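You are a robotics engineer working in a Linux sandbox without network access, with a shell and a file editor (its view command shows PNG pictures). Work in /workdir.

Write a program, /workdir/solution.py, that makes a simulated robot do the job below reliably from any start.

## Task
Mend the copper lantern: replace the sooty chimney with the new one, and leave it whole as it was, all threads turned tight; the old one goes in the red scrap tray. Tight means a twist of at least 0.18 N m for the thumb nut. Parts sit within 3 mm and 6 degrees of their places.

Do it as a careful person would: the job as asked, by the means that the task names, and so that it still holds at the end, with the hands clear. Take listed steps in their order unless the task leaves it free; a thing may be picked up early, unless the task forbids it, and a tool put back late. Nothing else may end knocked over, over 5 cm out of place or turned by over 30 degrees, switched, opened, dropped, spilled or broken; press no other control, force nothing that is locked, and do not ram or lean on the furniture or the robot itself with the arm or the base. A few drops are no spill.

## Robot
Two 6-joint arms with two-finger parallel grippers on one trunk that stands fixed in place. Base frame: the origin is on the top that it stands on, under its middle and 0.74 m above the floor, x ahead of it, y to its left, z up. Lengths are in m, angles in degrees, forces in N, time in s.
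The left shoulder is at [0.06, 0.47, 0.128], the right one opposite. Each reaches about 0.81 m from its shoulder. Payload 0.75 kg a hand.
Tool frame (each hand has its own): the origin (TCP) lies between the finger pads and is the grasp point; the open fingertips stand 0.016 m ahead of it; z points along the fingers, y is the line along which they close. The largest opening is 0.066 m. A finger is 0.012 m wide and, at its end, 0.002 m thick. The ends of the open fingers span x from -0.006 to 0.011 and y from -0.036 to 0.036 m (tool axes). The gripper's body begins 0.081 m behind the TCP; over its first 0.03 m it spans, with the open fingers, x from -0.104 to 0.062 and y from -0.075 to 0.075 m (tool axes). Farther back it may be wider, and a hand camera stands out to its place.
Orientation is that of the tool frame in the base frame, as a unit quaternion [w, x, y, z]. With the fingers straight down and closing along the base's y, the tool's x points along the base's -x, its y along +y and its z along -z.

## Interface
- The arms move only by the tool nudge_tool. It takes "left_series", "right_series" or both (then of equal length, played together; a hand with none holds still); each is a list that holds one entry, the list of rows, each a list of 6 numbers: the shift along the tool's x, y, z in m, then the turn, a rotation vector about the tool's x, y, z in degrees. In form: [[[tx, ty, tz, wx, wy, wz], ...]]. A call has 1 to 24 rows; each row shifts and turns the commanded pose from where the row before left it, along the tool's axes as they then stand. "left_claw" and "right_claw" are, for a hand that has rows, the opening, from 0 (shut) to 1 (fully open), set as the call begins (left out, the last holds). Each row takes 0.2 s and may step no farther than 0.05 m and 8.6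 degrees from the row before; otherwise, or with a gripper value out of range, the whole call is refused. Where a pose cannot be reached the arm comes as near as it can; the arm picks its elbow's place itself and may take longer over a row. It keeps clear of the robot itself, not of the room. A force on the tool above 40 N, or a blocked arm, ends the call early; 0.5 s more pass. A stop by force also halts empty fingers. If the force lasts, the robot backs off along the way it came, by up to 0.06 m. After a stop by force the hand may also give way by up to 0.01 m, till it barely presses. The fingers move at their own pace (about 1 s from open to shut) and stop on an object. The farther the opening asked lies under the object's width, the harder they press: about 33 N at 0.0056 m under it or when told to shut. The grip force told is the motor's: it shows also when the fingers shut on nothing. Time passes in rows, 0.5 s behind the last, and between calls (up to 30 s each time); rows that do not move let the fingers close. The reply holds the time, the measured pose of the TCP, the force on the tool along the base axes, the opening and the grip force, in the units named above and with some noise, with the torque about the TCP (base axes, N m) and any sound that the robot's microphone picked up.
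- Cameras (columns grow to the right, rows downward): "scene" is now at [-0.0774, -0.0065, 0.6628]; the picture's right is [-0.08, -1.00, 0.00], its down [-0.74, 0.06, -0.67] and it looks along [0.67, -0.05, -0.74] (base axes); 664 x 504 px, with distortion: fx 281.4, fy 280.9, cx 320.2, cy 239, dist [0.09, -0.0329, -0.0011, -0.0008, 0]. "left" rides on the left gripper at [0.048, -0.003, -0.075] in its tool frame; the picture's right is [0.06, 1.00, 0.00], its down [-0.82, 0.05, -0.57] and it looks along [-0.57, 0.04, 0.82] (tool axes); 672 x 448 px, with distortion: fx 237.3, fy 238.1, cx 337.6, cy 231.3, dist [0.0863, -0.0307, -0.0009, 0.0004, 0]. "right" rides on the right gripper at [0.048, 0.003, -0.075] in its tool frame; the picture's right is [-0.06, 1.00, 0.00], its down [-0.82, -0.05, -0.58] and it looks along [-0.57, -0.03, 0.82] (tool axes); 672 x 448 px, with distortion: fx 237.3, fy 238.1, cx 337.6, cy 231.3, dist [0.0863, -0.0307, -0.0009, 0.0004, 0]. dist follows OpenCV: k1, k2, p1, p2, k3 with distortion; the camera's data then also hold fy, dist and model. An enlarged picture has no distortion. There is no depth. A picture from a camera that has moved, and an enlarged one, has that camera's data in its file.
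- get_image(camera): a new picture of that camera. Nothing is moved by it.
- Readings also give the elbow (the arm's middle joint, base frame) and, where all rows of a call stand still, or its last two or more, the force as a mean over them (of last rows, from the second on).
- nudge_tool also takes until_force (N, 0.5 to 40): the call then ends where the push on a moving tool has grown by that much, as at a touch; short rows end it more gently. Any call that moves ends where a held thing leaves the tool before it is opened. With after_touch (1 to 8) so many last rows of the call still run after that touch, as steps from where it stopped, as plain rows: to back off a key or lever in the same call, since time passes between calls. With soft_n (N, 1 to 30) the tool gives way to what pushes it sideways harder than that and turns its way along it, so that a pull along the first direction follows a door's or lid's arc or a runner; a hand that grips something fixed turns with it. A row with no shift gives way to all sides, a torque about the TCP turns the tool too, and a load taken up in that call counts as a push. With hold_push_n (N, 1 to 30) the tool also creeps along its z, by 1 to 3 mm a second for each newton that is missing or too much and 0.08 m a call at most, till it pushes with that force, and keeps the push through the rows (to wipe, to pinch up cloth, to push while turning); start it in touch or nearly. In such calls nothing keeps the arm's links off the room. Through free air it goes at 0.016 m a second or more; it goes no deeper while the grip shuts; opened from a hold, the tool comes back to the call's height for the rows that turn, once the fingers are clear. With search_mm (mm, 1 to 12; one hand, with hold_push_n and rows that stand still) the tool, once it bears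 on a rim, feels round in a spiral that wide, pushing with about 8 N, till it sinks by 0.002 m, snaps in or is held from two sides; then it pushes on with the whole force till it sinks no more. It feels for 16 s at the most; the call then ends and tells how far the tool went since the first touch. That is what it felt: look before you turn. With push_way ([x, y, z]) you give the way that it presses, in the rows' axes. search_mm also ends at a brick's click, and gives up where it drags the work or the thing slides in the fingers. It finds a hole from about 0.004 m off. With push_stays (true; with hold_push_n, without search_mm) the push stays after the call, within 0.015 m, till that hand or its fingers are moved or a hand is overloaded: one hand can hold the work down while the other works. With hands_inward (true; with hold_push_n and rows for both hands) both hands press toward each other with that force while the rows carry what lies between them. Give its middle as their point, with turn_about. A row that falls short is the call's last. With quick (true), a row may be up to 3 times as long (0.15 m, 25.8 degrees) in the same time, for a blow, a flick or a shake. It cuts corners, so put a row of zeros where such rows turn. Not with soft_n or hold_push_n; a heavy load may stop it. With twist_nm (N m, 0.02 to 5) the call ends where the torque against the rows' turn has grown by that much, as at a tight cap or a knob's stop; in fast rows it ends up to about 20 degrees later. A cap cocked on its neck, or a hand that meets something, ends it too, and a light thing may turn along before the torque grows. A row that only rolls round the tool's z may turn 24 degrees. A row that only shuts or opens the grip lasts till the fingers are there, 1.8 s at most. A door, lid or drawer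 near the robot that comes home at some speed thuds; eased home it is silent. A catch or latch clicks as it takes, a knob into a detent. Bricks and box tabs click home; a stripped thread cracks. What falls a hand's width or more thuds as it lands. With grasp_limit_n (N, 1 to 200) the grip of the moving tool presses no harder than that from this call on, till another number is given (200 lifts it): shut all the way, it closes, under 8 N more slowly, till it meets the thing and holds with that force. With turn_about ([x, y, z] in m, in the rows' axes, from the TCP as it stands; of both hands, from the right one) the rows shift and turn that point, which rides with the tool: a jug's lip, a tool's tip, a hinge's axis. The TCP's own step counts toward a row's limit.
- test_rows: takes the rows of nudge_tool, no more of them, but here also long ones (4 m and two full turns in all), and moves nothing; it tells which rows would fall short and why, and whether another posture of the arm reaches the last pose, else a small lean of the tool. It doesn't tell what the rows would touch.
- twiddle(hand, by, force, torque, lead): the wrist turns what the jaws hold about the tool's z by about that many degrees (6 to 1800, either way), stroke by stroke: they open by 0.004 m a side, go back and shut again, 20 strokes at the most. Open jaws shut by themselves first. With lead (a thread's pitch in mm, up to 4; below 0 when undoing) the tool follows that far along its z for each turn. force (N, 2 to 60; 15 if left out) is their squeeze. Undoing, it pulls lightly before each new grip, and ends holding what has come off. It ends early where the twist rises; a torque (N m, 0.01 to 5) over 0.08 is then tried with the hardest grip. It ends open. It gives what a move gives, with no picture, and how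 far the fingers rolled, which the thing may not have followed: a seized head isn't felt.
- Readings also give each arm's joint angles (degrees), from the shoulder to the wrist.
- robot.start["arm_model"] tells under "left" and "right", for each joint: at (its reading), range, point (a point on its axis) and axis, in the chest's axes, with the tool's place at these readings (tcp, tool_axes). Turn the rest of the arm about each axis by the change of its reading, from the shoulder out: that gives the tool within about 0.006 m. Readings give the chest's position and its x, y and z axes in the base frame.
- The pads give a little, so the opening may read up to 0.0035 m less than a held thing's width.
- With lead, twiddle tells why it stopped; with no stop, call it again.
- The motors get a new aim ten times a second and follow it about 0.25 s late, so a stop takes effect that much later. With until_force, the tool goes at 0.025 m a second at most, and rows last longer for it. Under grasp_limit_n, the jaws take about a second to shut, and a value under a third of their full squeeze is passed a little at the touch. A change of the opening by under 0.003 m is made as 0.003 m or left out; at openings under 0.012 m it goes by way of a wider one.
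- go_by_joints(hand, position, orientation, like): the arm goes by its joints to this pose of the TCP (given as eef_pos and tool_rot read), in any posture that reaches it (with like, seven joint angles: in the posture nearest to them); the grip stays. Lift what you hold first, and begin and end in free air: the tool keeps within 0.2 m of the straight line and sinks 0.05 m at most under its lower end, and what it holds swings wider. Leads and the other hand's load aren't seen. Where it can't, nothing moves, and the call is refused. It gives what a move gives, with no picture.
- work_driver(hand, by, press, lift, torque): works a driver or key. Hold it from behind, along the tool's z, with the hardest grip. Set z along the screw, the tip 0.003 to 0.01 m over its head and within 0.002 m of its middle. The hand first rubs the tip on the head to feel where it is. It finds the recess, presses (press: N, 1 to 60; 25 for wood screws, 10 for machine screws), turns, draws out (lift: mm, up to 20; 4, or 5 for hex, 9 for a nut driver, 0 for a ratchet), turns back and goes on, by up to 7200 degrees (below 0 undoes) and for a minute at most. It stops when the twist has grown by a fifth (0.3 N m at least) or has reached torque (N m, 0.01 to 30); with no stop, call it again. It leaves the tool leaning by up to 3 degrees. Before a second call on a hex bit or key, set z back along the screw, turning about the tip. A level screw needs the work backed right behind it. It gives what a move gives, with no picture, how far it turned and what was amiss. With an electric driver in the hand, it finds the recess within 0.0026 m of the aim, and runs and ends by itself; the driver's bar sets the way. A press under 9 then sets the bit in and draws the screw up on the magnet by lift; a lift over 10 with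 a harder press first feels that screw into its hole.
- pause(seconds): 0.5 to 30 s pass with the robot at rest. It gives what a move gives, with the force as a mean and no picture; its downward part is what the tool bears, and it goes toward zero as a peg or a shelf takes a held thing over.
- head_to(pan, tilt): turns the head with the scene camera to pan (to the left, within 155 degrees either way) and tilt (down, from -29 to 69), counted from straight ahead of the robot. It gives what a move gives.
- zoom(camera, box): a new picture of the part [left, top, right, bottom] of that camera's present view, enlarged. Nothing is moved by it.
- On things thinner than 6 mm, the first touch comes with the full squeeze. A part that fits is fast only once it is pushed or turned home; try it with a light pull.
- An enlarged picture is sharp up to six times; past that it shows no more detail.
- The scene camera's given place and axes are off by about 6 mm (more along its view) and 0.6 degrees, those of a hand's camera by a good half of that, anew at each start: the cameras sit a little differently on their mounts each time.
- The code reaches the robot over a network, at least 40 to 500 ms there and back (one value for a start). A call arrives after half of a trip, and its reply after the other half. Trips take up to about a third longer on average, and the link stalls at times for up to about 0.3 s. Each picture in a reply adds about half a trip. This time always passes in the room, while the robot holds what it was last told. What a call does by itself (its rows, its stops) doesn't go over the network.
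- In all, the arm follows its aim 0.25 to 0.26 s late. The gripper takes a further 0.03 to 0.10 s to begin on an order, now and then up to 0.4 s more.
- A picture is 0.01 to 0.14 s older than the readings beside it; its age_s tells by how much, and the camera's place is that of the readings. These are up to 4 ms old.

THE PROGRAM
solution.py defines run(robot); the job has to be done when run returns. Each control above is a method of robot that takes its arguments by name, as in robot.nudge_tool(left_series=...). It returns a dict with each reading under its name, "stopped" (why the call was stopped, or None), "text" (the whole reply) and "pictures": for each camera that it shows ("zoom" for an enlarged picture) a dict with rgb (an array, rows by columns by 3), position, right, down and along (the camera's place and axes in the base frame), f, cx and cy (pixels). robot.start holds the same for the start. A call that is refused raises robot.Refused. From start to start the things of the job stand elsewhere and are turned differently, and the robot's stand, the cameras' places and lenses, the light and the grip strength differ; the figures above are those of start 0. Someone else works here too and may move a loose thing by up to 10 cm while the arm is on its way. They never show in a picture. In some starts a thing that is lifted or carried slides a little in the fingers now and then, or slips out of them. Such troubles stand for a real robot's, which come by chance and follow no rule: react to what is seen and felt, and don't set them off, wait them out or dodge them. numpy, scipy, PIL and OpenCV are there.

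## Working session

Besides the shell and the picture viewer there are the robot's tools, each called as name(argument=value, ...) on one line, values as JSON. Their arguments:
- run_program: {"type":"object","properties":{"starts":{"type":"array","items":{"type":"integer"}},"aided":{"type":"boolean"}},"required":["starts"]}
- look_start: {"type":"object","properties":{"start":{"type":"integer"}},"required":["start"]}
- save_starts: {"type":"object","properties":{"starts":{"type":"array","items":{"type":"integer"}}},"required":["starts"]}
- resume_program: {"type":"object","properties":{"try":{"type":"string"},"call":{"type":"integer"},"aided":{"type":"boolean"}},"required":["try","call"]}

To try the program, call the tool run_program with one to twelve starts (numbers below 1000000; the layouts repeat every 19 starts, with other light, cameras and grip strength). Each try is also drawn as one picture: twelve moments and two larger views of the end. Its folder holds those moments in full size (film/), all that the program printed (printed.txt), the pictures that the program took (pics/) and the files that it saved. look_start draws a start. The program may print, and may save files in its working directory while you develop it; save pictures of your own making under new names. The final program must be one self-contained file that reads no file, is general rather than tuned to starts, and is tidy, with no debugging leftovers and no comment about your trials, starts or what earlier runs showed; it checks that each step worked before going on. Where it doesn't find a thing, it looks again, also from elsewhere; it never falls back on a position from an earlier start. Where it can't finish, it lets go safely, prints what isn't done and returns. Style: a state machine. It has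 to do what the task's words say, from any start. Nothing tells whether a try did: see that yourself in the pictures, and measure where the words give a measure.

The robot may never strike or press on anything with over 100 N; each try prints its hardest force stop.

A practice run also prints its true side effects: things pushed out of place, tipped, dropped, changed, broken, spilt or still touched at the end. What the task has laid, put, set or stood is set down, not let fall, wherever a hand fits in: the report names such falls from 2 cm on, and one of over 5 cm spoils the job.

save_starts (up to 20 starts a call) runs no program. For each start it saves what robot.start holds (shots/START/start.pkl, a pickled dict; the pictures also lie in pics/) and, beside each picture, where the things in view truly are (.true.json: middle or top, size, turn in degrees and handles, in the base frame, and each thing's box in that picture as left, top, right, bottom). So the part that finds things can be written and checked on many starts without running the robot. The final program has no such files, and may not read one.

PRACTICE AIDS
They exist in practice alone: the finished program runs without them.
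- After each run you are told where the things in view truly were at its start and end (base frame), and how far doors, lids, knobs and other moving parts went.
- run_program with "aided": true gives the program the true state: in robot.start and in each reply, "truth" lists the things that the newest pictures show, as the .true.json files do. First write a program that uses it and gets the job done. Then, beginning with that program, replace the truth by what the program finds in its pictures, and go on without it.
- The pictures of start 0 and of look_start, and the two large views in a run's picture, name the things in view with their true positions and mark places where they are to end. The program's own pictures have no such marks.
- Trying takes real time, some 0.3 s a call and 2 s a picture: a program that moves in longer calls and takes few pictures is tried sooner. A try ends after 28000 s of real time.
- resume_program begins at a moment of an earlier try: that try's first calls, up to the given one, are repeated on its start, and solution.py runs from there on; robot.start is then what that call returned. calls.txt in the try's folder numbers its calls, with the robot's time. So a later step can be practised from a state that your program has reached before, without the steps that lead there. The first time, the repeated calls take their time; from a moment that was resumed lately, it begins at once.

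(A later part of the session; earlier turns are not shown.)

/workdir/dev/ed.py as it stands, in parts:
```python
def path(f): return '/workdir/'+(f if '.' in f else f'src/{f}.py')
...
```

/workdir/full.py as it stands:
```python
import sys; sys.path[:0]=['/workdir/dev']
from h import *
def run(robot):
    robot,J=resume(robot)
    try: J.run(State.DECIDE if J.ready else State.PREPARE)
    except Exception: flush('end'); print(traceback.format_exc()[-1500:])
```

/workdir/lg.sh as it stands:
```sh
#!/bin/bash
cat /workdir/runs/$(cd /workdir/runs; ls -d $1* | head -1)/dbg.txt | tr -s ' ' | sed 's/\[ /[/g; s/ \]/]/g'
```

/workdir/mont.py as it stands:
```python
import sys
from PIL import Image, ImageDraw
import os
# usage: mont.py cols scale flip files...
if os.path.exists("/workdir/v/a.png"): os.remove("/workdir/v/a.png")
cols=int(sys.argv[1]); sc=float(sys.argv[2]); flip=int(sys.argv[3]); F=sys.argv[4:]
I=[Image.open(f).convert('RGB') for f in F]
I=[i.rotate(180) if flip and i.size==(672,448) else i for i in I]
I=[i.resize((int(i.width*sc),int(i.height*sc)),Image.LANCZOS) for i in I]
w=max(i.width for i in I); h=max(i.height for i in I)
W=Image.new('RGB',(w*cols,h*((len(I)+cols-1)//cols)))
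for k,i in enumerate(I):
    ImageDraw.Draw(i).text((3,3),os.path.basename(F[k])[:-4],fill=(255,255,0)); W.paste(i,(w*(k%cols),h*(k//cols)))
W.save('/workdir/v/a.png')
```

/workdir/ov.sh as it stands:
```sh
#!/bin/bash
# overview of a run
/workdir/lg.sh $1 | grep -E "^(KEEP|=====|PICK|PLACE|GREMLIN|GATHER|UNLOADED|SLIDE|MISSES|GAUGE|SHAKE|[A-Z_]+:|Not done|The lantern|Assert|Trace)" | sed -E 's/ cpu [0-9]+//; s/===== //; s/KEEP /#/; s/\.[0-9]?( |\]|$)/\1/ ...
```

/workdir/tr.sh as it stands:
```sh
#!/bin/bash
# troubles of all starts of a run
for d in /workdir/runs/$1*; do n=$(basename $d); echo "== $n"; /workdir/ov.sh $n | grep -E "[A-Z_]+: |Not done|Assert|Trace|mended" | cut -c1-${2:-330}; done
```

View /workdir/v/a.png

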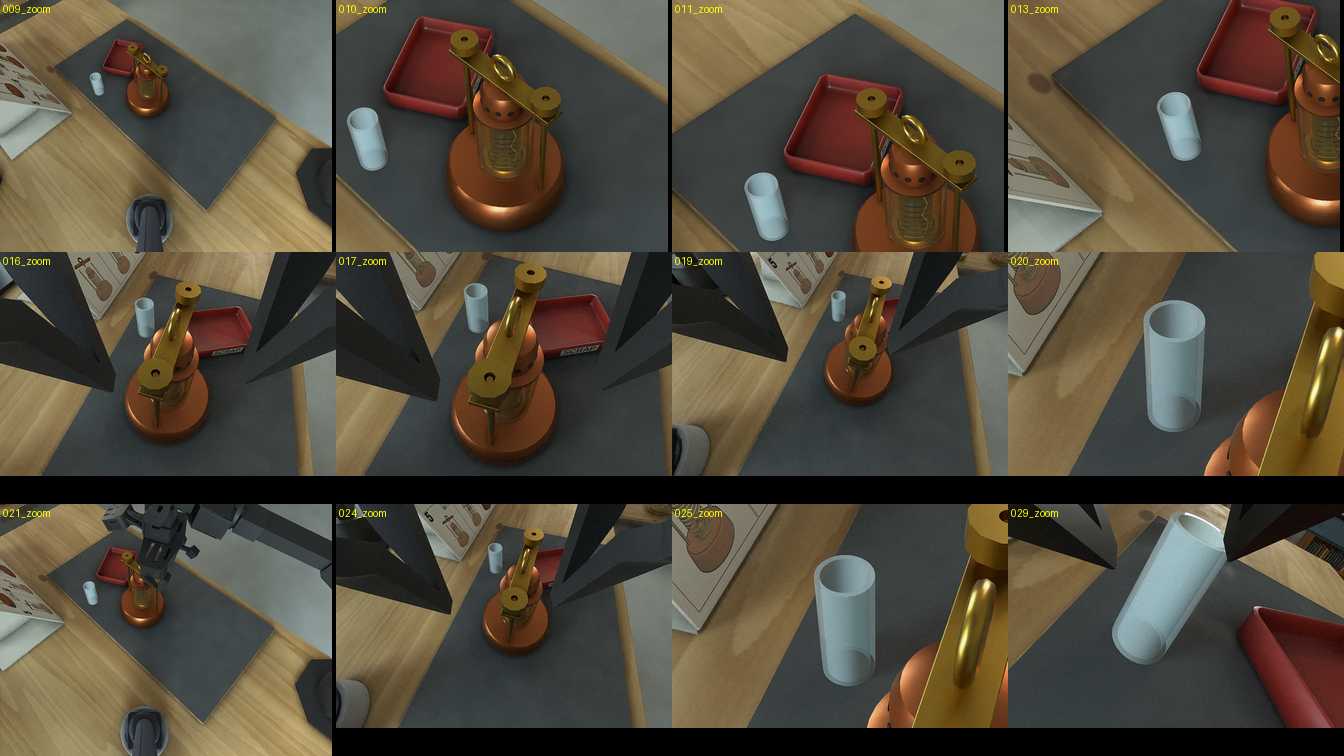

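View /workdir/runs/040_start71/film.png

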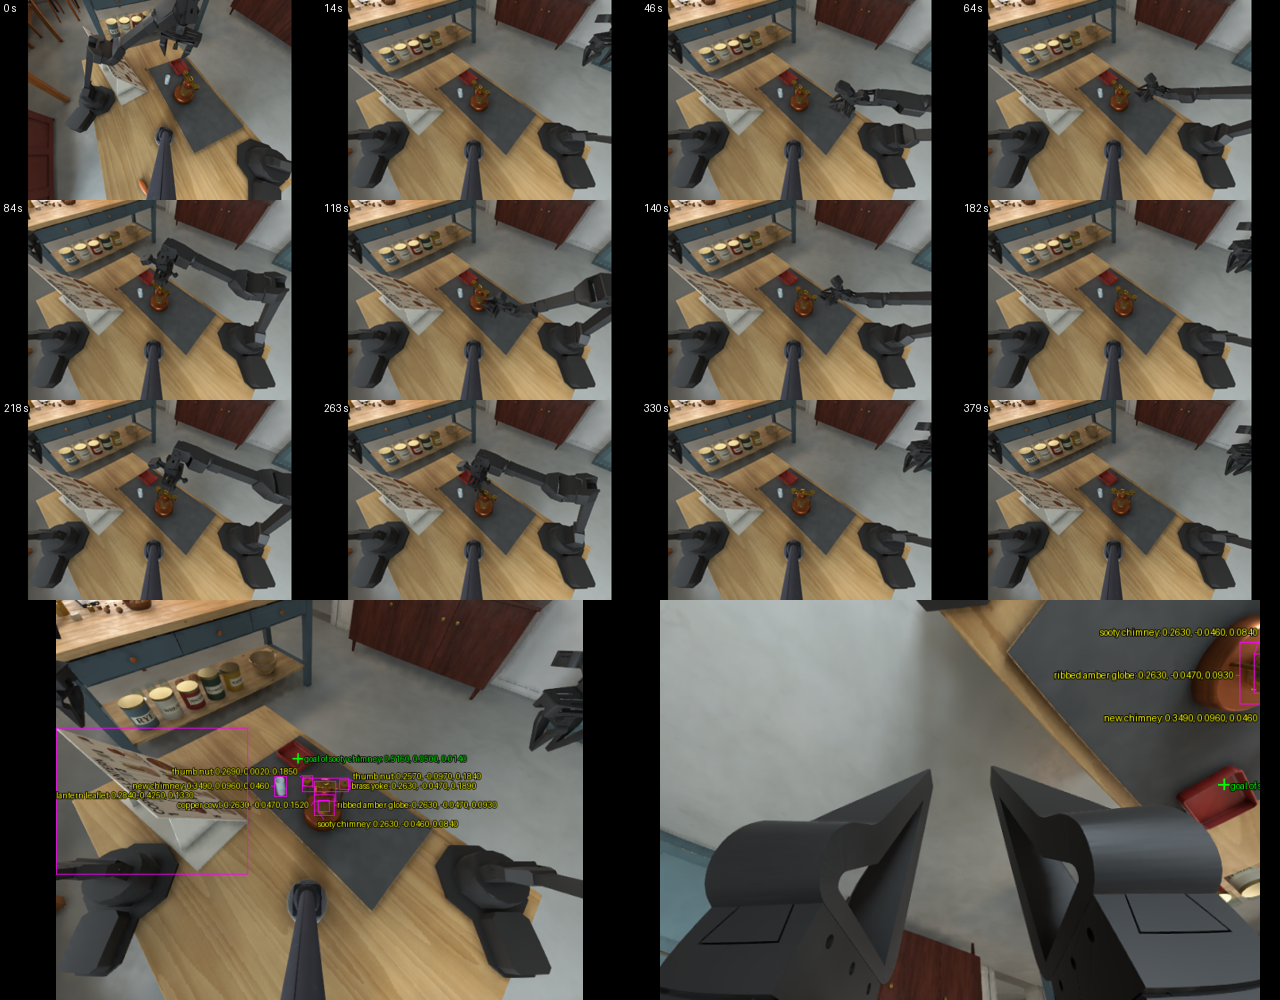

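View /workdir/runs/040_start126/film.png

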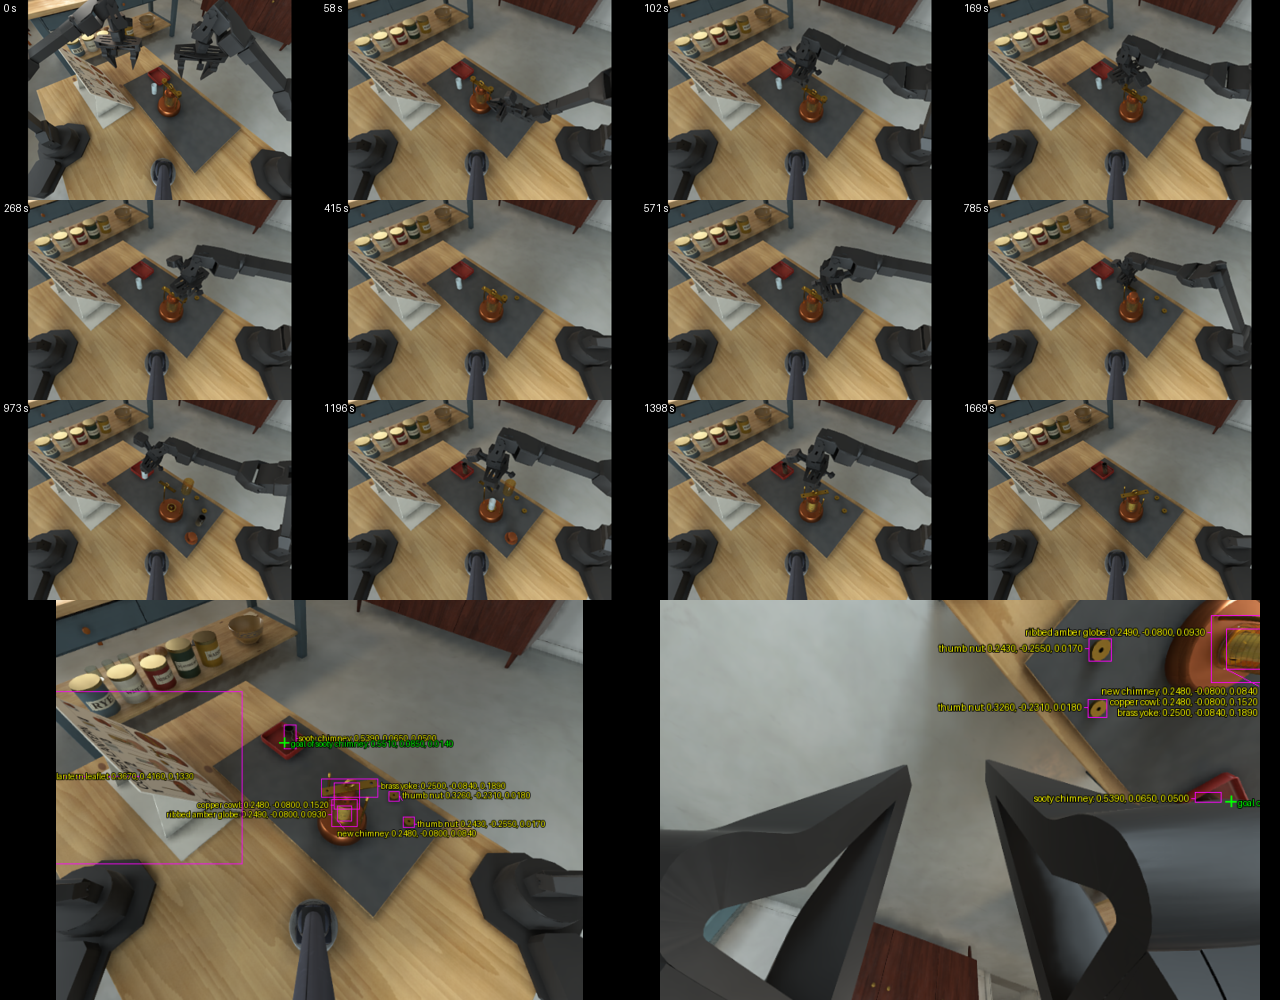

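```bash
cd /workdir && cat dev/limit; cat dev/rec.py; awk '{printf "%s:%s:%s ", $1,$2,substr($4,1,1)}' runs/040_start71/calls.txt; ls runs/040_start71/pics/*.png | xargs -n1 basename | tr '\n' ' '
```

```text
2300
import time, pickle, glob, os, numpy as np
class Rec:
    """Dev proxy: logs each call and reply (pictures by their order in pics/)."""
    def __init__(s,robot):
        s._r=robot; s.start=robot.start; s.Refused=robot.Refused; s._f=open('log.pkl','wb'); s.n=0; s.npic=0
        s._log('start',{},robot.start)
    def _log(s,name,kw,r):
        d=dict(r); d['pictures']={c:{k:v for k,v in p.items() if k!='rgb'} for c,p in r.get('pictures',{}).items()}
        pickle.dump((name,kw,d),s._f); s._f.flush()
    def __getattr__(s,name):
        def f(**kw):
            s.n+=1
            t=time.time(); r=getattr(s._r,name)(**kw); r['real']=time.time()-t; s._log(name,kw,r); s.last=r; return r
        return f
def load(run):
    from PIL import Image
    L=[]; f=open(run+'/log.pkl','rb')
    while True:
        try: L.append(pickle.load(f))
        except EOFError: break
    files=sorted((p for p in glob.glob(run+'/pics/*.png') if not os.path.basename(p).startswith('000')),key=lambda p:int(os.path.basename(p).split('_')[0]))
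    pics=[]; last=L[0][2]
    for name,kw,d in L[1:]:
        if 'time' in d: last=d
        for c,p in d['pictures'].items():
            p=dict(p); p['cam']=kw['camera']; p['read']=last; p['truth']=d.get('truth'); pics.append(p)
    files=files[len(files)-len(pics):]
    for p,fn in zip(pics,files): p['file']=fn; p['rgb']=np.array(Image.open(fn).convert('RGB'))
    return L,pics
def log(run):
    L=[]; f=open(glob.glob(f'/workdir/runs/{run}*')[0]+'/log.pkl','rb')
    while True:
        try: L.append(pickle.load(f))
        except EOFError: return L
1:1.6:n 2:6.1:n 3:7.7:h 4:8.2:g 5:10.3:g 6:10.7:z 7:12.4:n 8:12.8:z 9:13.5:z 10:18.1:z 11:21.3:z 12:27.2:n 13:27.6:z 14:28.8:z 15:30.8:n 16:31.1:z 17:31.9:z 18:33.6:z 19:46.4:n 20:48.5:n 21:49.9:g 22:51.6:n 23:54.1:n 24:54.5:z 25:56.2:g 26:57.5:n 27:60.0:n 28:62.4:n 29:64.4:n 30:65.8:g 31:70.2:n 32:70.6:z 33:71.3:z 34:75.2:z 35:77.8:z 36:83.5:n 37:83.9:z 38:84.9:z 39:85.7:z 40:98.5:n 41:100.8:n 42:102.2:g 43:104.4:n 44:106.3:n 45:106.7:z 46:109.2:n 47:109.6:z 48:111.7:n 49:113.0:n 50:114.3:n 51:115.7:n 52:117.0:n 53:118.3:n 54:120.1:n 55:121.5:n 56:123.2:n 57:125.2:n 58:127.0:n 59:129.2:n 60:131.1:n 61:132.4:n 62:133.8:n 63:135.7:n 64:138.4:n 65:140.4:n 66:141.9:g 67:146.2:n 68:146.6:z 69:147.2:z 70:151.4:z 71:155.6:z 72:160.8:n 73:162.9:n 74:163.3:z 75:165.2:g 76:166.5:n 77:168.0:n 78:172.7:n 79:173.1:z 80:173.8:z 81:179.3:z 82:182.1:z 83:187.5:n 84:189.6:n 85:190.0:z 86:191.9:g 87:193.2:n 88:194.7:n 89:199.5:n 90:199.8:z 91:200.5:z 92:206.4:z 93:208.5:z 94:213.9:n 95:216.0:n 96:216.4:z 97:217.6:z 98:218.3:z 99:220.6:n 100:222.5:n 101:222.9:z 102:225.0:g 103:226.4:n 104:228.5:n 105:233.6:n 106:234.0:z 107:234.7:z 108:238.5:z 109:241.9:z 110:243.3:z 111:249.9:n 112:252.0:n 113:252.4:z 114:253.6:z 115:254.3:z 116:255.7:z 117:258.1:n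 118:259.9:n 119:260.3:z 120:263.1:n 121:264.3:n 122:265.6:n 123:266.1:z 124:268.0:n 125:268.5:z 126:270.7:n 127:272.0:n 128:273.3:n 129:274.6:n 130:276.3:n 131:279.0:n 132:280.2:n 133:282.9:n 134:283.3:z 135:284.9:g 136:286.2:n 137:288.7:n 138:293.8:n 139:294.2:z 140:294.9:z 141:300.4:z 142:303.7:z 143:309.5:n 144:311.2:n 145:311.7:z 146:313.6:g 147:314.9:n 148:316.4:n 149:319.0:n 150:322.8:n 151:323.4:z 152:324.0:z 153:329.5:z 154:333.1:z 155:339.1:n 156:340.8:n 157:341.2:z 158:342.4:z 159:343.3:z 160:357.3:n 161:359.6:n 162:361.1:g 163:363.5:n 164:365.2:n 165:365.6:z 166:367.3:g 167:368.6:n 168:370.9:n 169:373.2:n 170:374.6:g 171:378.7:n 000_left.png 000_right.png 000_scene.png 005_scene.png 007_zoom.png 009_zoom.png 010_zoom.png 012_zoom.png 013_zoom.png 017_zoom.png 018_zoom.png 020_zoom.png 021_zoom.png 022_zoom.png 031_zoom.png 042_zoom.png 043_zoom.png 044_zoom.png 045_zoom.png 049_zoom.png 050_zoom.png 051_zoom.png 059_zoom.png 061_zoom.png 087_zoom.png 088_zoom.png 089_zoom.png 091_zoom.png 095_zoom.png 101_zoom.png 102_zoom.png 103_zoom.png 104_zoom.png 108_zoom.png 114_zoom.png 115_zoom.png 116_zoom.png 118_zoom.png 121_zoom.png 122_zoom.png 124_zoom.png 127_zoom.png 133_zoom.png 134_zoom.png 135_zoom.png 136_zoom.png 137_zoom.png 141_zoom.png 142_zoom.png 143_zoom.png 144_zoom.png 147_zoom.png 152_zoom.png 154_zoom.png 164_zoom.png 170_zoom.png 171_zoom.png 172_zoom.png 173_zoom.png 177_zoom.png 183_zoom.png 184_zoom.png 185_zoom.png 187_zoom.png 190_zoom.png 191_zoom.png 192_zoom.png 199_zoom.png 
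```

```bash
cd /workdir && python mont.py 4 0.5 1 runs/040_start71/pics/{007,010,017,018,031,049,059,061,088,095,108,114}_zoom.png
```

```text
(no output)
```

View /workdir/v/a.png

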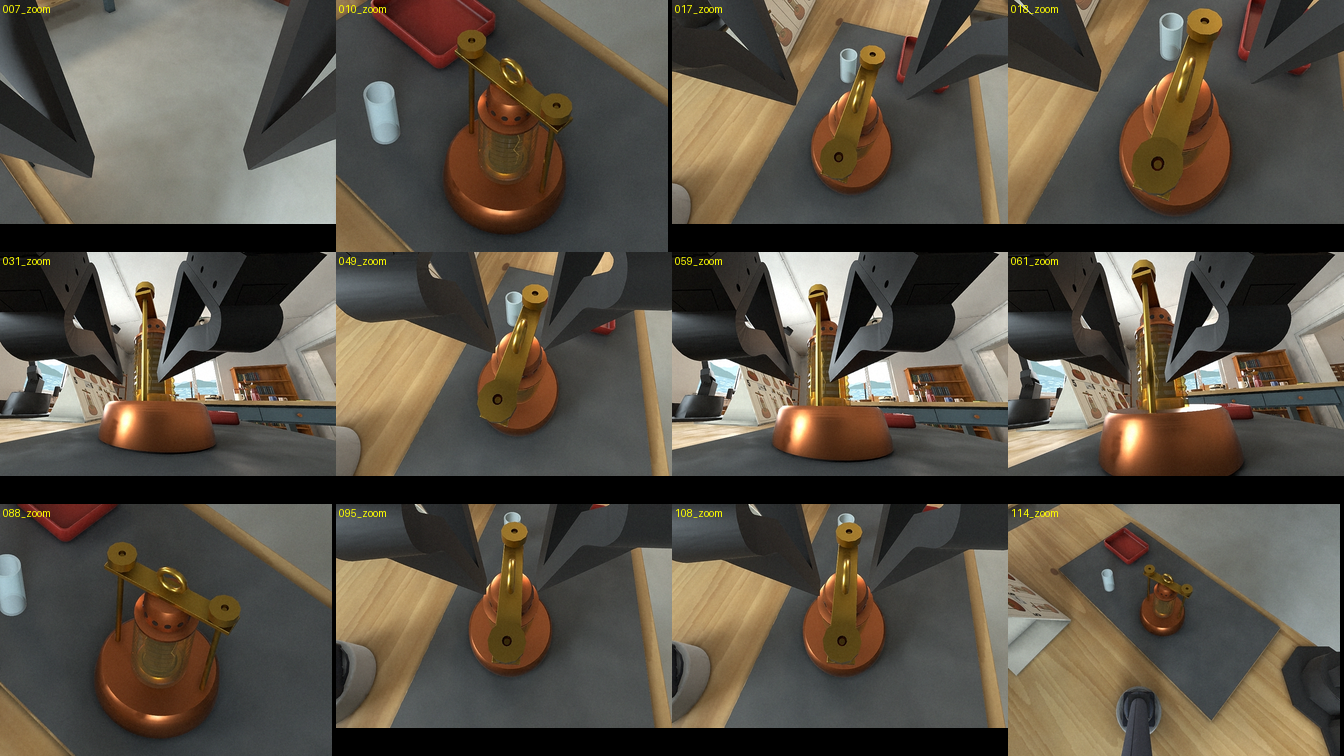

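```bash
cd /workdir && cp solution.py built_040.py && cp full.py solution.py && echo 420 > dev/limit
```

```text
(no output)
```

run_program(starts=[40,71,126], aided=true)

```text
start 40: the program ran to its end; ended at 422 s after 254 calls; force stops 0; side effects: ln fount was pushed out of place; picture: runs/041_start40/film.png
truly, at the start (base frame, m): new chimney middle [0.355, 0.147, 0.046], turned -8.0 degrees; ribbed amber globe middle [0.325, 0.0, 0.093], turned 45.0 degrees; copper cowl middle [0.325, 0.0, 0.152], turned 45.0 degrees; brass yoke middle [0.325, 0.0, 0.189], turned 45.0 degrees; thumb nut middle [0.29, -0.035, 0.184], turned 45.0 degrees; thumb nut middle [0.361, 0.035, 0.184], turned 45.0 degrees; sooty chimney middle [0.325, 0.0, 0.084], turned 45.0 degrees; scrap top [0.479, 0.076, 0.014], turned -16.0 degrees; lantern foot middle [0.325, 0.0, 0.1], turned 45.0 degrees; grey work board middle [0.354, -0.028, 0.005], turned 45.0 degrees; red scrap tray middle [0.479, 0.076, 0.023], turned -16.0 degrees; lantern leaflet middle [0.363, 0.44, 0.133], turned 46.0 degrees
truly, at the end (base frame, m): new chimney middle [0.355, 0.147, 0.046], turned -8.0 degrees; ribbed amber globe middle [0.261, -0.073, 0.093], turned 47.0 degrees; copper cowl middle [0.261, -0.073, 0.152], turned 47.0 degrees; brass yoke middle [0.261, -0.073, 0.189], turned 47.0 degrees; thumb nut middle [0.227, -0.11, 0.19], turned -12.0 degrees; thumb nut middle [0.338, -0.222, 0.018], turned -31.0 degrees; sooty chimney middle [0.262, -0.073, 0.084], turned 47.0 degrees; scrap top [0.479, 0.076, 0.014], turned -16.0 degrees; lantern foot middle [0.261, -0.073, 0.1], turned 47.0 degrees; grey work board middle [0.353, -0.028, 0.005], turned 45.0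 degrees; lantern leaflet middle [0.363, 0.44, 0.133], turned 46.0 degrees; red scrap tray middle [0.479, 0.076, 0.023], turned -16.0 degrees

start 71: the program ran to its end; ended at 424 s after 179 calls; force stops 0; side effects: none; picture: runs/041_start71/film.png
truly, at the start (base frame, m): new chimney middle [0.349, 0.096, 0.046], turned 164.0 degrees; ribbed amber globe middle [0.29, -0.035, 0.093], turned 45.0 degrees; copper cowl middle [0.29, -0.035, 0.152], turned 45.0 degrees; brass yoke middle [0.29, -0.035, 0.189], turned 45.0 degrees; thumb nut middle [0.255, -0.071, 0.184], turned 45.0 degrees; thumb nut middle [0.325, 0.0, 0.184], turned 45.0 degrees; sooty chimney middle [0.29, -0.035, 0.084], turned 45.0 degrees; scrap top [0.516, 0.05, 0.014], turned 45.0 degrees; lantern foot middle [0.29, -0.035, 0.1], turned 45.0 degrees; grey work board middle [0.318, -0.064, 0.005], turned 45.0 degrees; red scrap tray middle [0.516, 0.05, 0.023], turned 45.0 degrees; lantern leaflet middle [0.284, 0.425, 0.133], turned 54.0 degrees
truly, at the end (base frame, m): new chimney middle [0.349, 0.096, 0.046], turned 164.0 degrees; ribbed amber globe middle [0.258, -0.054, 0.093], turned 77.0 degrees; copper cowl middle [0.258, -0.054, 0.152], turned 77.0 degrees; brass yoke middle [0.258, -0.054, 0.189], turned 77.0 degrees; thumb nut middle [0.246, -0.103, 0.184], turned 76.0 degrees; thumb nut middle [0.27, -0.006, 0.184], turned 114.0 degrees; sooty chimney middle [0.258, -0.054, 0.084], turned 77.0 degrees; scrap top [0.516, 0.049, 0.014], turned 45.0 degrees; lantern leaflet middle [0.284, 0.425, 0.133], turned 54.0 degrees

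start 126: the program ran to its end; ended at 430 s after 251 calls; force stops 0; side effects: ln fount was pushed out of place; picture: runs/041_start126/film.png
truly, at the start (base frame, m): new chimney middle [0.418, 0.097, 0.046], turned -168.0 degrees; ribbed amber globe middle [0.325, 0.0, 0.093], turned 45.0 degrees; copper cowl middle [0.325, 0.0, 0.152], turned 45.0 degrees; brass yoke middle [0.325, 0.0, 0.189], turned 45.0 degrees; thumb nut middle [0.29, -0.035, 0.184], turned 45.0 degrees; thumb nut middle [0.361, 0.035, 0.184], turned 45.0 degrees; sooty chimney middle [0.325, 0.0, 0.084], turned 45.0 degrees; scrap top [0.552, 0.085, 0.014], turned 45.0 degrees; lantern foot middle [0.325, 0.0, 0.1], turned 45.0 degrees; grey work board middle [0.354, -0.028, 0.005], turned 45.0 degrees; lantern leaflet middle [0.367, 0.416, 0.133], turned 48.0 degrees; red scrap tray middle [0.552, 0.085, 0.023], turned 45.0 degrees
truly, at the end (base frame, m): new chimney middle [0.418, 0.097, 0.046], turned -168.0 degrees; ribbed amber globe middle [0.247, -0.079, 0.093], turned 44.0 degrees; copper cowl middle [0.247, -0.079, 0.152], turned 44.0 degrees; brass yoke middle [0.247, -0.079, 0.189], turned 44.0 degrees; thumb nut middle [0.232, -0.244, 0.017], turned -26.0 degrees; thumb nut middle [0.326, -0.231, 0.018], turned -30.0 degrees; sooty chimney middle [0.248, -0.078, 0.084], turned 44.0 degrees; scrap top [0.551, 0.085, 0.014], turned 45.0 degrees; lantern leaflet middle [0.367, 0.416, 0.133], turned 48.0 degrees; lantern foot middle [0.247, -0.079, 0.099], turned 44.0 degrees; grey work board middle [0.353, -0.028, 0.005], turned 45.0 degrees
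```

```bash
cd /workdir && ./tr.sh 041; ./lg.sh 041_start40 | grep -vE "^ ?#|travel" | head -60 | cut -c1-170; echo; ./lg.sh 041_start71 | grep -vE "^ ?#|travel" | head -120 | cut -c1-170
```

```text
== 041_start126
#249;TAKE_OFF 422;PICK yoke [257 -78 172] yaw -19;AssertionError: time limit;
== 041_start40
#17;STAND_UP 25;GATHER new chimney lean 34 w 0.043;STAND_UP: the new chimney is not where it was;recover 36;survey 41
#188;TAKE_OFF 305;Traceback (most recent call last):;AssertionError: time limit;
== 041_start71
#17;DRAW_NEAR 31;SLIDE [294 -41 10] to [259 -76 10];DRAW_NEAR: the lantern is not where it was;recover 53;survey 59
#37;DRAW_NEAR 83;SLIDE [293 -41 10] to [258 -76 10];DRAW_NEAR: the lantern is not where it was;recover 109;survey 115
#96;TAKE_OFF 218;TAKE_OFF: the nut is not between the fingers;recover 247;survey 253
#124;DRAW_NEAR 272;SLIDE [266 -47 10] to [251 -77 10];DRAW_NEAR: the lantern is not where it was;recover 299;survey 305
#145;DRAW_NEAR 330;SLIDE [266 -47 10] to [251 -77 10];DRAW_NEAR: the lantern is not where it was;recover 355;survey 361
#166;DRAW_NEAR 385;SLIDE [266 -46 10] to [251 -76 10];DRAW_NEAR: the lantern is not where it was;give_up 409;AssertionError: time limit;
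 fit 0 153 0.99 [3.7 0.2 -1.7 -0.1 0.4 0.5]
calib [4.2 0.1 -1.3 -0.1 -0.4 0.5]
===== survey 8.2
 fit 1 739 0.9 [0.3 1. -0. -0.7 0.2 -2.3]
FIND head o1 lantern True [316 -1 99] t0 true
 fit 2 292 0.79 [1.3 -1.1 -0. 0.1 0.4 14.8]
FIND head o2 scrap tray True [468 77 22] t0 true
 fit 3 123 0.9 [-3.8 -2. 3.2 -0.5 0.1 -1.4]
FIND head o3 new chimney True [340 145 46] t0 true [355 147 46] t0
 fit 4 503 0.89 [-1.7 5.8 2.7 3.7 3.6 -3.5]
 fit 4 386 0.89 [-0. -0. 1.6 0.1 0. 0.]
 true [325 0 100] t0
 look lantern [333.6 -15.2 10.] 41.1 dq [0.1 0.1 -5. 1.5 -0.]
 fit 5 646 0.9 [-0.3 -0.6 0.1 -0.1 0. 0.]
 fit 5 483 0.89 [0. 0.1 -0.1 0. 0. 0.]
 true [325 0 100] t0
 look lantern [333.5 -15.3 10.] 41.1 dq [0.1 0.1 -5. 1.4 -0.]
 fit 6 210 0.58 [-1.7 -2.8 2.6 -10.8 12.2 -2.5]
FIND hand o6 new chimney True [378 139 39] t88 true [355 147 46] t0
KEEP 17
===== STAND_UP 25.8 cpu 12
 fit 7 212 0.59 [-2.9 -7. 5.4 -12.9 12.3 -8.6]
FIND hand o7 new chimney True [375 136 42] t88 true [355 147 46] t0
 fit 8 212 0.28 [8.5 9.2 1.8 6.1 -3.4 3.7]
 true [355 147 46] t0 [325 0 100] t0
 look new chimney [370.4 111.9 38.1] 106.0 dq [0.1 0.1 -4.8 1.4 -0.]
GATHER new chimney lean 34 w 0.043
STAND_UP: the new chimney is not where it was
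===== recover 36.7
===== survey 41.2
 fit 9 742 0.9 [-7.3 1.1 -0. -0.7 0.2 -10.4]
FIND head o9 lantern True [334 -15 99] t0 true
 fit 10 295 0.8 [1.5 3.4 -0. -0.2 0.4 -0.]
FIND head o10 scrap tray True [485 63 22] t0 true
 fit 11 123 0.9 [-3.7 -3.2 3.2 -0.4 0.1 1.1]
FIND head o11 new chimney True [357 131 46] t0 true [355 147 46] t0
 fit 12 484 0.89 [-0.4 1.3 -0.2 0. 0.2 -4.7]
 fit 12 354 0.88 [-0. 0.1 -0.2 0. 0. 0.]
 true [325 0 100] t0
 look lantern [334.1 -14.3 10.] 41.0 dq [0.1 0.1 -5. 1.4 -0.]
 fit 13 603 0.88 [-0. -0.3 0.2 -0. 0. 0.]
 fit 13 437 0.88 [0. 0.1 -0.1 0. 0. -0.]
 true [325 0 100] t0
 look lantern [334.2 -14.3 10.] 41.1 dq [0.1 0.1 -5.1 1.3 -0.1]
 fit 14 146 0.59 [0. 1.9 -4. 5.7 -3.1 2.5]
FIND hand o14 new chimney True [379 139 39] t87 true [355 147 46] t0
KEEP 40
===== STAND_UP 66.8 cpu 26
 fit 15 220 0.89 [-1.5 -2.9 3.4 0.5 -0.2 2.7]
FIND hand o15 new chimney True [371 127 46] t0 true [355 147 46] t0
KEEP 44
===== DRAW_NEAR 70.2 cpu 27
SLIDE [334. -14. 10.] to [269. -84. 10.]
 fit 16 388 0.84 [3.5 0.5 -2.1 1.4 2.2 -1.8]
 fit 16 271 0.86 [-0.1 -0.1 -0.2 -0.2 0.1 0.1]
 true [325 0 100] t0
 look lantern [333.5 -11.9 10.] 43.2 dq [-0.1 0.2 -5.1 1.3 -2.8]
 fit 17 394 0.82 [0.5 0.3 0.6 0.4 -0.2 -0.3]
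 fit 17 286 0.8 [0.1 -0.1 0. 0. 0.1 -0.1]
 true [325 0 100] t0

 fit 0 169 0.86 [1.2 -3.9 4.9 0.5 0.3 1.5]
calib [1.5 5.7 5.2 0.5 -0.3 1.5]
===== survey 10.3
 fit 1 742 0.78 [0.7 -0.9 0. 0.6 0.4 3.2]
FIND head o1 lantern True [291 -28 99] t0 true
 fit 2 298 0.76 [-1.9 -0.2 0. 0.1 -0.8 -0.1]
FIND head o2 scrap tray True [525 60 22] t0 true
 fit 3 122 0.85 [-9.4 -2.4 10.8 0.3 -0. 0.]
FIND head o3 new chimney True [345 103 46] t0 true [349 96 46] t0
 fit 4 509 0.9 [-2.4 -8.9 -10.4 -0.1 1.4 -5.6]
 fit 4 372 0.89 [0. 0. -0.1 0. 0. -0.]
 true [290 -35 100] t0
 look lantern [293.4 -41.9 10.] 39.4 dq [-0.8 -0.7 -1.3 0.9 -0.]
 fit 5 711 0.91 [-0. -0.2 0.3 -0.1 0. 0.]
 fit 5 521 0.92 [-0. 0. -0.1 -0. -0. 0.]
 true [290 -35 100] t0
 look lantern [293.6 -41.4 10.] 39.4 dq [-0.8 -0.7 -1.3 0.7 -0.]
 fit 6 221 0.89 [-1.2 -1. 1.8 0.1 -0.2 0.4]
FIND hand o6 new chimney True [365 81 46] t0 true [349 96 46] t0
KEEP 17
===== DRAW_NEAR 31.1 cpu 11
SLIDE [294. -41. 10.] to [259. -76. 10.]
 fit 7 413 0.54 [12.4 4.9 -3.9 -0.4 0.9 -3.6]
 true [290 -35 100] t0
 look lantern [293.6 -41.4 10.] 39.4 dq [-0.8 -0.6 -1.3 0.7 -0.]
DRAW_NEAR: the lantern is not where it was
===== recover 53.9
===== survey 59.7
 fit 8 740 0.77 [-9.1 -4.2 0. 0.6 0.4 5.9]
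FIND head o8 lantern True [294 -41 99] t0 true
 fit 9 300 0.77 [-8.8 -10.3 0. 0.2 -0.7 0.]
FIND head o9 scrap tray True [528 46 22] t0 true
 fit 10 122 0.87 [-10.1 -2.7 11.4 0.5 -0.2 3.7]
FIND head o10 new chimney True [348 90 46] t0 true [349 96 46] t0
 fit 11 496 0.85 [-0.9 -0.6 -1.3 -0.3 0. -3.]
 fit 11 360 0.85 [-0. 0. -0.1 0. -0. 0.]
 true [290 -35 100] t0
 look lantern [292.7 -41.1 10.] 39.4 dq [-0.9 -0.7 -1.2 0.6 -0.1]
 fit 12 673 0.89 [-0. -0.2 0.1 -0.1 0.1 0.1]
 fit 12 488 0.88 [-0. 0. -0.1 0. -0. 0.]
 true [290 -35 100] t0
 look lantern [293. -40.7 10.] 39.5 dq [-0.9 -0.7 -1.2 0.5 -0.1]
KEEP 37
===== DRAW_NEAR 83.3 cpu 31
SLIDE [293. -41. 10.] to [258. -76. 10.]
 fit 13 393 0.57 [12.2 6.2 -3.8 -1.8 1.3 -4.1]
 fit 13 264 0.53 [0.4 0.5 0.2 0.4 -0.1 0.1]
 true [290 -35 100] t0
 look lantern [307.9 -27.1 10.] 38.4 dq [1.8 -2.4 -1.3 -2.4 -0.3]
DRAW_NEAR: the lantern is not where it was
===== recover 109.7
===== survey 115.6
 fit 14 742 0.78 [-9.3 -4.3 0. 0.6 0.4 6.8]
FIND head o14 lantern True [293 -41 99] t0 true
 fit 15 296 0.77 [-5.3 -3.3 0. 0.1 -0.7 0.1]
FIND head o15 scrap tray True [525 45 22] t0 true
 fit 16 122 0.85 [-10.7 -2.7 11.7 0.6 -0.2 -1.8]
FIND head o16 new chimney True [347 90 46] t0 true [349 96 46] t0
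 fit 17 474 0.87 [7.2 9.4 -3.9 0.7 -0.6 -2.7]
 fit 17 359 0.87 [-0. 0. -0.1 -0. 0. 0.]
 true [290 -35 100] t0
 look lantern [296.2 -36.1 10.] 39.6 dq [0.7 -3.1 -1. 1.6 -0.3]
 fit 18 667 0.89 [-0.2 -0.3 0.1 -0.1 0.1 0.]
 fit 18 502 0.91 [-0. 0. -0.1 0. 0. 0.]
 true [290 -35 100] t0
 look lantern [296.4 -35.8 10.] 39.7 dq [0.7 -3.1 -1. 1.5 -0.3]
KEEP 57
===== DRAW_NEAR 138.6 cpu 52
SLIDE [296. -36. 10.] to [256. -76. 10.]
 fit 19 356 0.59 [16.2 4.3 -1.1 -0. 5.8 -6.8]
 fit 19 255 0.68 [5.5 4.8 0.2 -0. 0.1 -2.8]
 true [290 -35 100] t0
 look lantern [316.5 -1.1 10.] 35.0 dq [6.4 -7.6 -2.1 -2.8 -5.3]
 fit 20 440 0.69 [0.6 1.9 -0.3 0.3 0.3 1.3]
 fit 20 297 0.67 [0.4 -0. 0.9 0.6 -0.6 -0.4]
 true [290 -35 100] t0
 look lantern [310.9 -10.6 10.] 36.2 dq [4.3 -4.7 -2.4 -2.6 -5.2]
===== survey 191.4
 fit 21 772 0.79 [0.6 -1. 0. 0.6 0.4 -10.1]
FIND head o21 lantern True [253 -72 99] t0 true
 fit 22 333 0.76 [-4.5 -8.8 0. 0.2 -0.8 -0.]
FIND head o22 scrap tray True [528 50 22] t0 true
 fit 23 122 0.86 [-7.7 -2.3 11.3 0.5 -0.2 3.6]
FIND head o23 new chimney True [351 95 46] t0 true [349 96 46] t0
 fit 24 494 0.69 [5.7 13.3 -3.1 1.6 -1.2 0.6]
 fit 24 364 0.88 [1.4 1.9 -1.7 -0.8 0.6 -0.5]
 true [248 -71 100] t0
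 look lantern [256.6 -62. 10.] 47.1 dq [2.7 -6.1 -1.1 2.5 -3.]
 fit 25 664 0.9 [-0.1 -0.2 0.2 -0.1 0.1 0.]
 fit 25 478 0.9 [0. 0. -0.1 -0. -0. 0.]
 true [248 -71 100] t0
 look lantern [256.9 -61.8 10.] 47.1 dq [2.7 -6.1 -1.2 2.4 -3.]
KEEP 96
===== TAKE_OFF 218.6 cpu 70
UNSCREW 50
 fit 26 740 0.91 [0.2 3.7 -7.1 0.6 -0.5 0.1]
 fit 26 371 0.91 [0.9 0.8 0.2 -0.4 0.4 0.2]
 fit 26 111 0.96 [-0.8 -1.1 0.2 0.3 -0.1 0.1]
 true [280 -33 184] t0 [248 -71 100] t0
 look thumb nut [288.3 -25.9 177.2] 47.6 dq [2.5 -6.2 -1.3 2.4 -3.] local [0. 0. 0.2] 0.0
 fit 27 809 0.89 [0.9 1.6 0.6 0.4 -0.5 -0.3]
 fit 27 405 0.9 [1. 1. 0.4 -0.5 0.4 0.2]
 fit 27 125 0.96 [-0.9 -1.3 -0.1 0.3 -0.2 0.1]
 true [280 -33 184] t0 [248 -71 100] t0
 look thumb nut [289.3 -23.9 177.1] 47.6 dq [2.6 -6.2 -1.2 2.2 -3.] local [0. 0. 0.1] 0.0
 twist -60 0.373 h 0.26
 fit 28 262 0.95 [2.3 -0.4 0. 0. -0. 10.1]
TAKE_OFF: the thumb nut is not between the fingers
===== recover 247.6
===== survey 253.3
 fit 29 204 0.52 [0.1 -1.2 -0. 0. 0. -1.4]
 fit 30 773 0.76 [0.9 -0.5 0. 0.4 0.5 4.9]
FIND head o30 lantern True [267 -45 99] t0 true
 fit 31 333 0.76 [-0.4 -1.4 0. 0.2 -0.8 -0.]
FIND head o31 scrap tray True [531 60 22] t0 true
 fit 32 122 0.85 [-9.7 -2.5 10.6 0.5 -0.1 4.4]
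FIND head o32 new chimney True [355 105 46] t0 true [349 96 46] t0
 fit 33 515 0.87 [1.7 3.3 -4. 0.7 -0.6 0.3]
 fit 33 366 0.87 [-0. -0.1 -0.3 -0. 0. -0.]
 true [258 -55 100] t0
```

```bash
cd /workdir && grep -h "^calib" -B1 runs/03[6-9]*/dbg.txt runs/041*/dbg.txt | grep -v "^--" | tr -s ' ' | paste - - | cut -c1-130; python mont.py 2 1 0 runs/041_start71/o00{0,7}.jpg runs/041_start71/o0{13,28}.jpg
```

```text
 fit 0 151 1.0 [-0.6 2.4 -3.6 0.1 0. 0.1]	calib [-0.6 -2.3 -3.5 0.1 -0. 0.1]
 fit 0 153 1.0 [ 1.6 0.1 -1.9 0.2 0.1 0.3]	calib [ 1.7 0.3 -1.8 0.2 -0.1 0.3]
 fit 0 156 0.99 [-1.2 -0.3 -1.6 0.1 0.4 0.2]	calib [-0.6 0.6 -1.2 0.1 -0.4 0.2]
 fit 0 156 0.99 [ 0. 0.6 -1.6 0.3 0.4 0.3]	calib [ 0.5 0.1 -1.2 0.3 -0.4 0.3]
 fit 0 149 1.0 [ 2.4 0.6 -4.6 0.3 0.4 -0.1]	calib [ 3. -0.3 -4.3 0.3 -0.4 -0.1]
 fit 0 152 1.0 [ 1.5 -0.3 -3. 0.1 0.4 -0.1]	calib [ 2.1 0.4 -2.7 0.1 -0.4 -0.1]
 fit 0 161 1.0 [-1.2 -1.8 0.7 0.3 0.3 0.2]	calib [-0.9 2.3 0.9 0.3 -0.3 0.2]
 fit 0 165 1.0 [-2.7 -1.1 1.4 0.1 0.4 0.1]	calib [-2.3 1.3 1.7 0.1 -0.4 0.1]
 fit 0 154 1.0 [ 2.7 -4.1 -1.9 0.1 0.3 0.1]	calib [ 3.1 4.2 -1.7 0.1 -0.3 0.1]
 fit 0 163 1.0 [1. 2.4 2.2 0.3 0.4 0. ]	calib [ 1.4 -2.1 2.5 0.3 -0.4 0. ]
 fit 0 152 1.0 [ 3.3 -1.7 -1.8 0.3 0.3 -0. ]	calib [ 3.6 2.1 -1.6 0.3 -0.3 -0. ]
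 fit 0 167 1.0 [ 0.8 -2.5 3.5 -0.1 0.3 -0.1]	calib [ 1.3 2.4 3.7 -0.1 -0.3 -0.1]
 fit 0 156 0.99 [-0.1 0.5 -1.2 0.3 0.4 0.3]	calib [ 0.4 0.1 -0.9 0.3 -0.4 0.3]
 fit 0 155 0.99 [ 0.2 -4.3 -2.1 0.2 0.4 0.2]	calib [ 0.7 4.8 -1.7 0.2 -0.4 0.2]
 fit 0 155 1.0 [ 1.7 0. -2.5 0.1 0.2 -0.2]	calib [ 2. -0. -2.3 0.1 -0.2 -0.2]
 fit 0 157 1.0 [ 1.4 -0.2 -1.2 0.1 0.4 0.3]	calib [ 1.8 0.5 -0.9 0.1 -0.4 0.3]
 fit 0 159 0.99 [ 3.6 -0.4 0.7 0.1 0.2 0.5]	calib [ 3.9 0.9 0.9 0.1 -0.2 0.5]
 fit 0 180 0.99 [-4.6 -0.5 7.2 0.2 0.1 0.2]	calib [-4.4 0.8 7.4 0.2 -0.1 0.2]
 fit 0 170 0.99 [ 1.4 0.9 5.5 0.3 0.3 -0.3]	calib [ 1.7 -0.8 5.7 0.3 -0.3 -0.3]
 fit 0 165 0.99 [ 2.1 0.7 3.2 -0. 0.6 0.3]	calib [ 2.8 -0.5 3.7 -0. -0.6 0.3]
 fit 0 154 0.99 [ 1.1 -3.6 -2.5 -0.3 0.3 0.4]	calib [ 1.4 3.5 -2.3 -0.3 -0.3 0.4]
 fit 0 158 0.99 [ 3.1 -2.2 0.8 0.2 0.5 0.3]	calib [ 3.8 2.7 1.4 0.2 -0.5 0.3]
 fit 0 174 0.99 [-1.4 3.6 6.3 0.2 0.4 0.1]	calib [-1. -3.2 6.6 0.2 -0.4 0.1]
 fit 0 160 1.0 [-2.7 -2. -0.3 0.1 0.3 0. ]	calib [-2.3 2.1 -0.1 0.1 -0.3 0. ]
 fit 0 158 1.0 [-1.3 4. -1.4 0.3 0.3 0.5]	calib [-0.9 -3.2 -1.2 0.3 -0.3 0.5]
 fit 0 160 0.99 [-2.1 -1.7 0.1 0.4 0.4 0.1]	calib [-1.5 2.3 0.5 0.4 -0.4 0.1]
 fit 0 161 0.99 [1.1 2.7 1.4 0.1 0.3 0.6]	calib [ 1.5 -2.1 1.7 0.1 -0.3 0.6]
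 fit 0 160 0.99 [-3.1 1. -0.3 0.4 0.6 0.2]	calib [-2.4 -0.4 0.2 0.4 -0.6 0.2]
 fit 0 164 1.0 [-4.7 -2.9 0.6 -0.1 0.4 0.5]	calib [-4.3 3.2 0.9 -0.1 -0.4 0.5]
 fit 0 151 1.0 [-0.9 -2.5 -3.5 0.2 0.2 0.3]	calib [-0.7 3. -3.3 0.2 -0.2 0.3]
 fit 0 159 1.0 [-0.3 -2.5 0.1 -0.2 0.3 0.4]	calib [ 0. 2.6 0.3 -0.2 -0.3 0.4]
 fit 0 163 1.0 [ 0.5 -2.3 2.3 0.1 0.4 -0.1]	calib [ 1. 2.3 2.6 0.1 -0.4 -0.1]
 fit 0 172 1.0 [-3.7 -5.8 6.4 -0.2 -0. 0.1]	calib [-3.6 5.7 6.4 -0.2 0. 0.1]
 fit 0 153 0.99 [ 3.7 0.2 -1.7 -0.1 0.4 0.5]	calib [ 4.2 0.1 -1.3 -0.1 -0.4 0.5]
 fit 0 169 0.86 [ 1.2 -3.9 4.9 0.5 0.3 1.5]	calib [ 1.5 5.7 5.2 0.5 -0.3 1.5]
```

View /workdir/v/a.png

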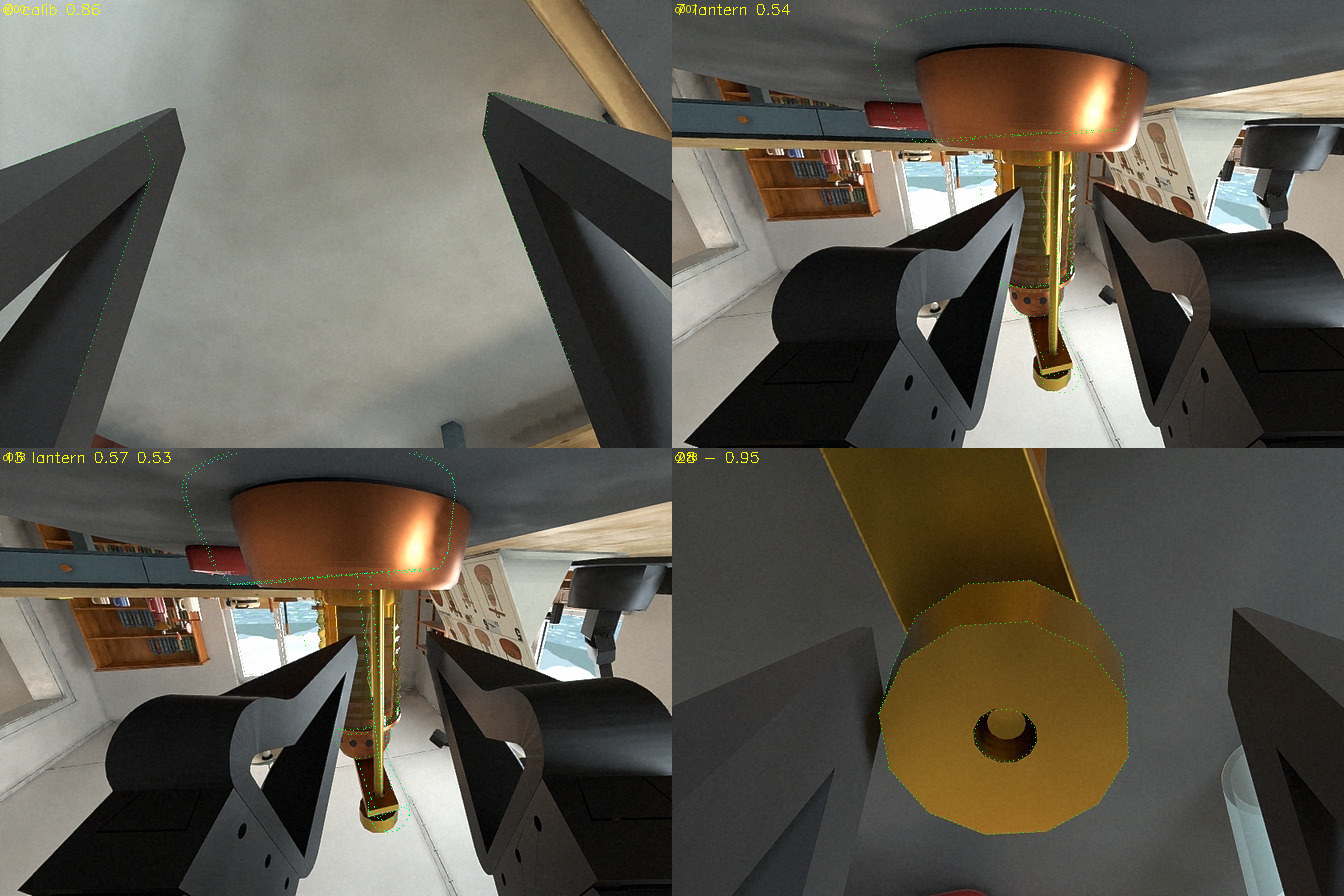

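```bash
cd /workdir && python - <<'E'
import glob,os
calls=[l.split() for l in open('runs/040_start126/calls.txt') if l.strip()]
z=[(int(c[0]),float(c[1]),c[3]) for c in calls]
pics=sorted(p for p in glob.glob('runs/040_start126/pics/*.png') if not os.path.basename(p).startswith('000'))
pics.sort(key=lambda p:int(os.path.basename(p).split('_')[0]))
zz=[c for c in z if c[2] in('zoom','get_image')]
print(len(zz),len(pics))
J=[c for c in z if c[2]=='go_by_joints']
print([(a,round(b)) for a,b,_ in J])
for a,t,_ in J:
    k=max((i for i,c in enumerate(zz) if c[0]<a),default=0)
    print(a,round(t),os.path.basename(pics[k]),end=' | ')
E
```

```text
365 365
[(5, 11), (21, 42), (41, 76), (234, 402), (266, 460), (296, 513), (329, 573), (358, 624), (706, 1117), (729, 1163), (832, 1318), (864, 1371), (893, 1420), (913, 1462), (933, 1498), (976, 1560), (1008, 1614), (1038, 1662)]
5 11 005_scene.png | 21 42 021_zoom.png | 41 76 031_zoom.png | 234 402 262_zoom.png | 266 460 303_zoom.png | 296 513 335_zoom.png | 329 573 371_zoom.png | 358 624 401_zoom.png | 706 1117 759_zoom.png | 729 1163 784_zoom.png | 832 1318 888_zoom.png | 864 1371 922_zoom.png | 893 1420 952_zoom.png | 913 1462 972_zoom.png | 933 1498 993_zoom.png | 976 1560 1037_zoom.png | 1008 1614 1069_zoom.png | 1038 1662 1100_zoom.png | 
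```

```bash
cd /workdir && ls runs/040_start126/pics/*.png | xargs -n1 basename | sort -n | awk -F_ '$1>=225 && $1<=402{printf "%s ",$1}'; echo; python mont.py 4 0.5 1 $(for n in 262 303 335 371 401 888 922 952 972 993 1037 1069; do echo runs/040_start126/pics/${n}_zoom.png; done)
```

```text
231 238 244 251 253 255 262 274 275 276 277 279 282 283 284 287 289 291 298 303 309 310 311 312 313 316 317 318 322 324 326 335 341 342 343 344 345 348 349 350 354 356 358 365 371 376 377 378 379 380 383 384 385 389 391 393 401 
```

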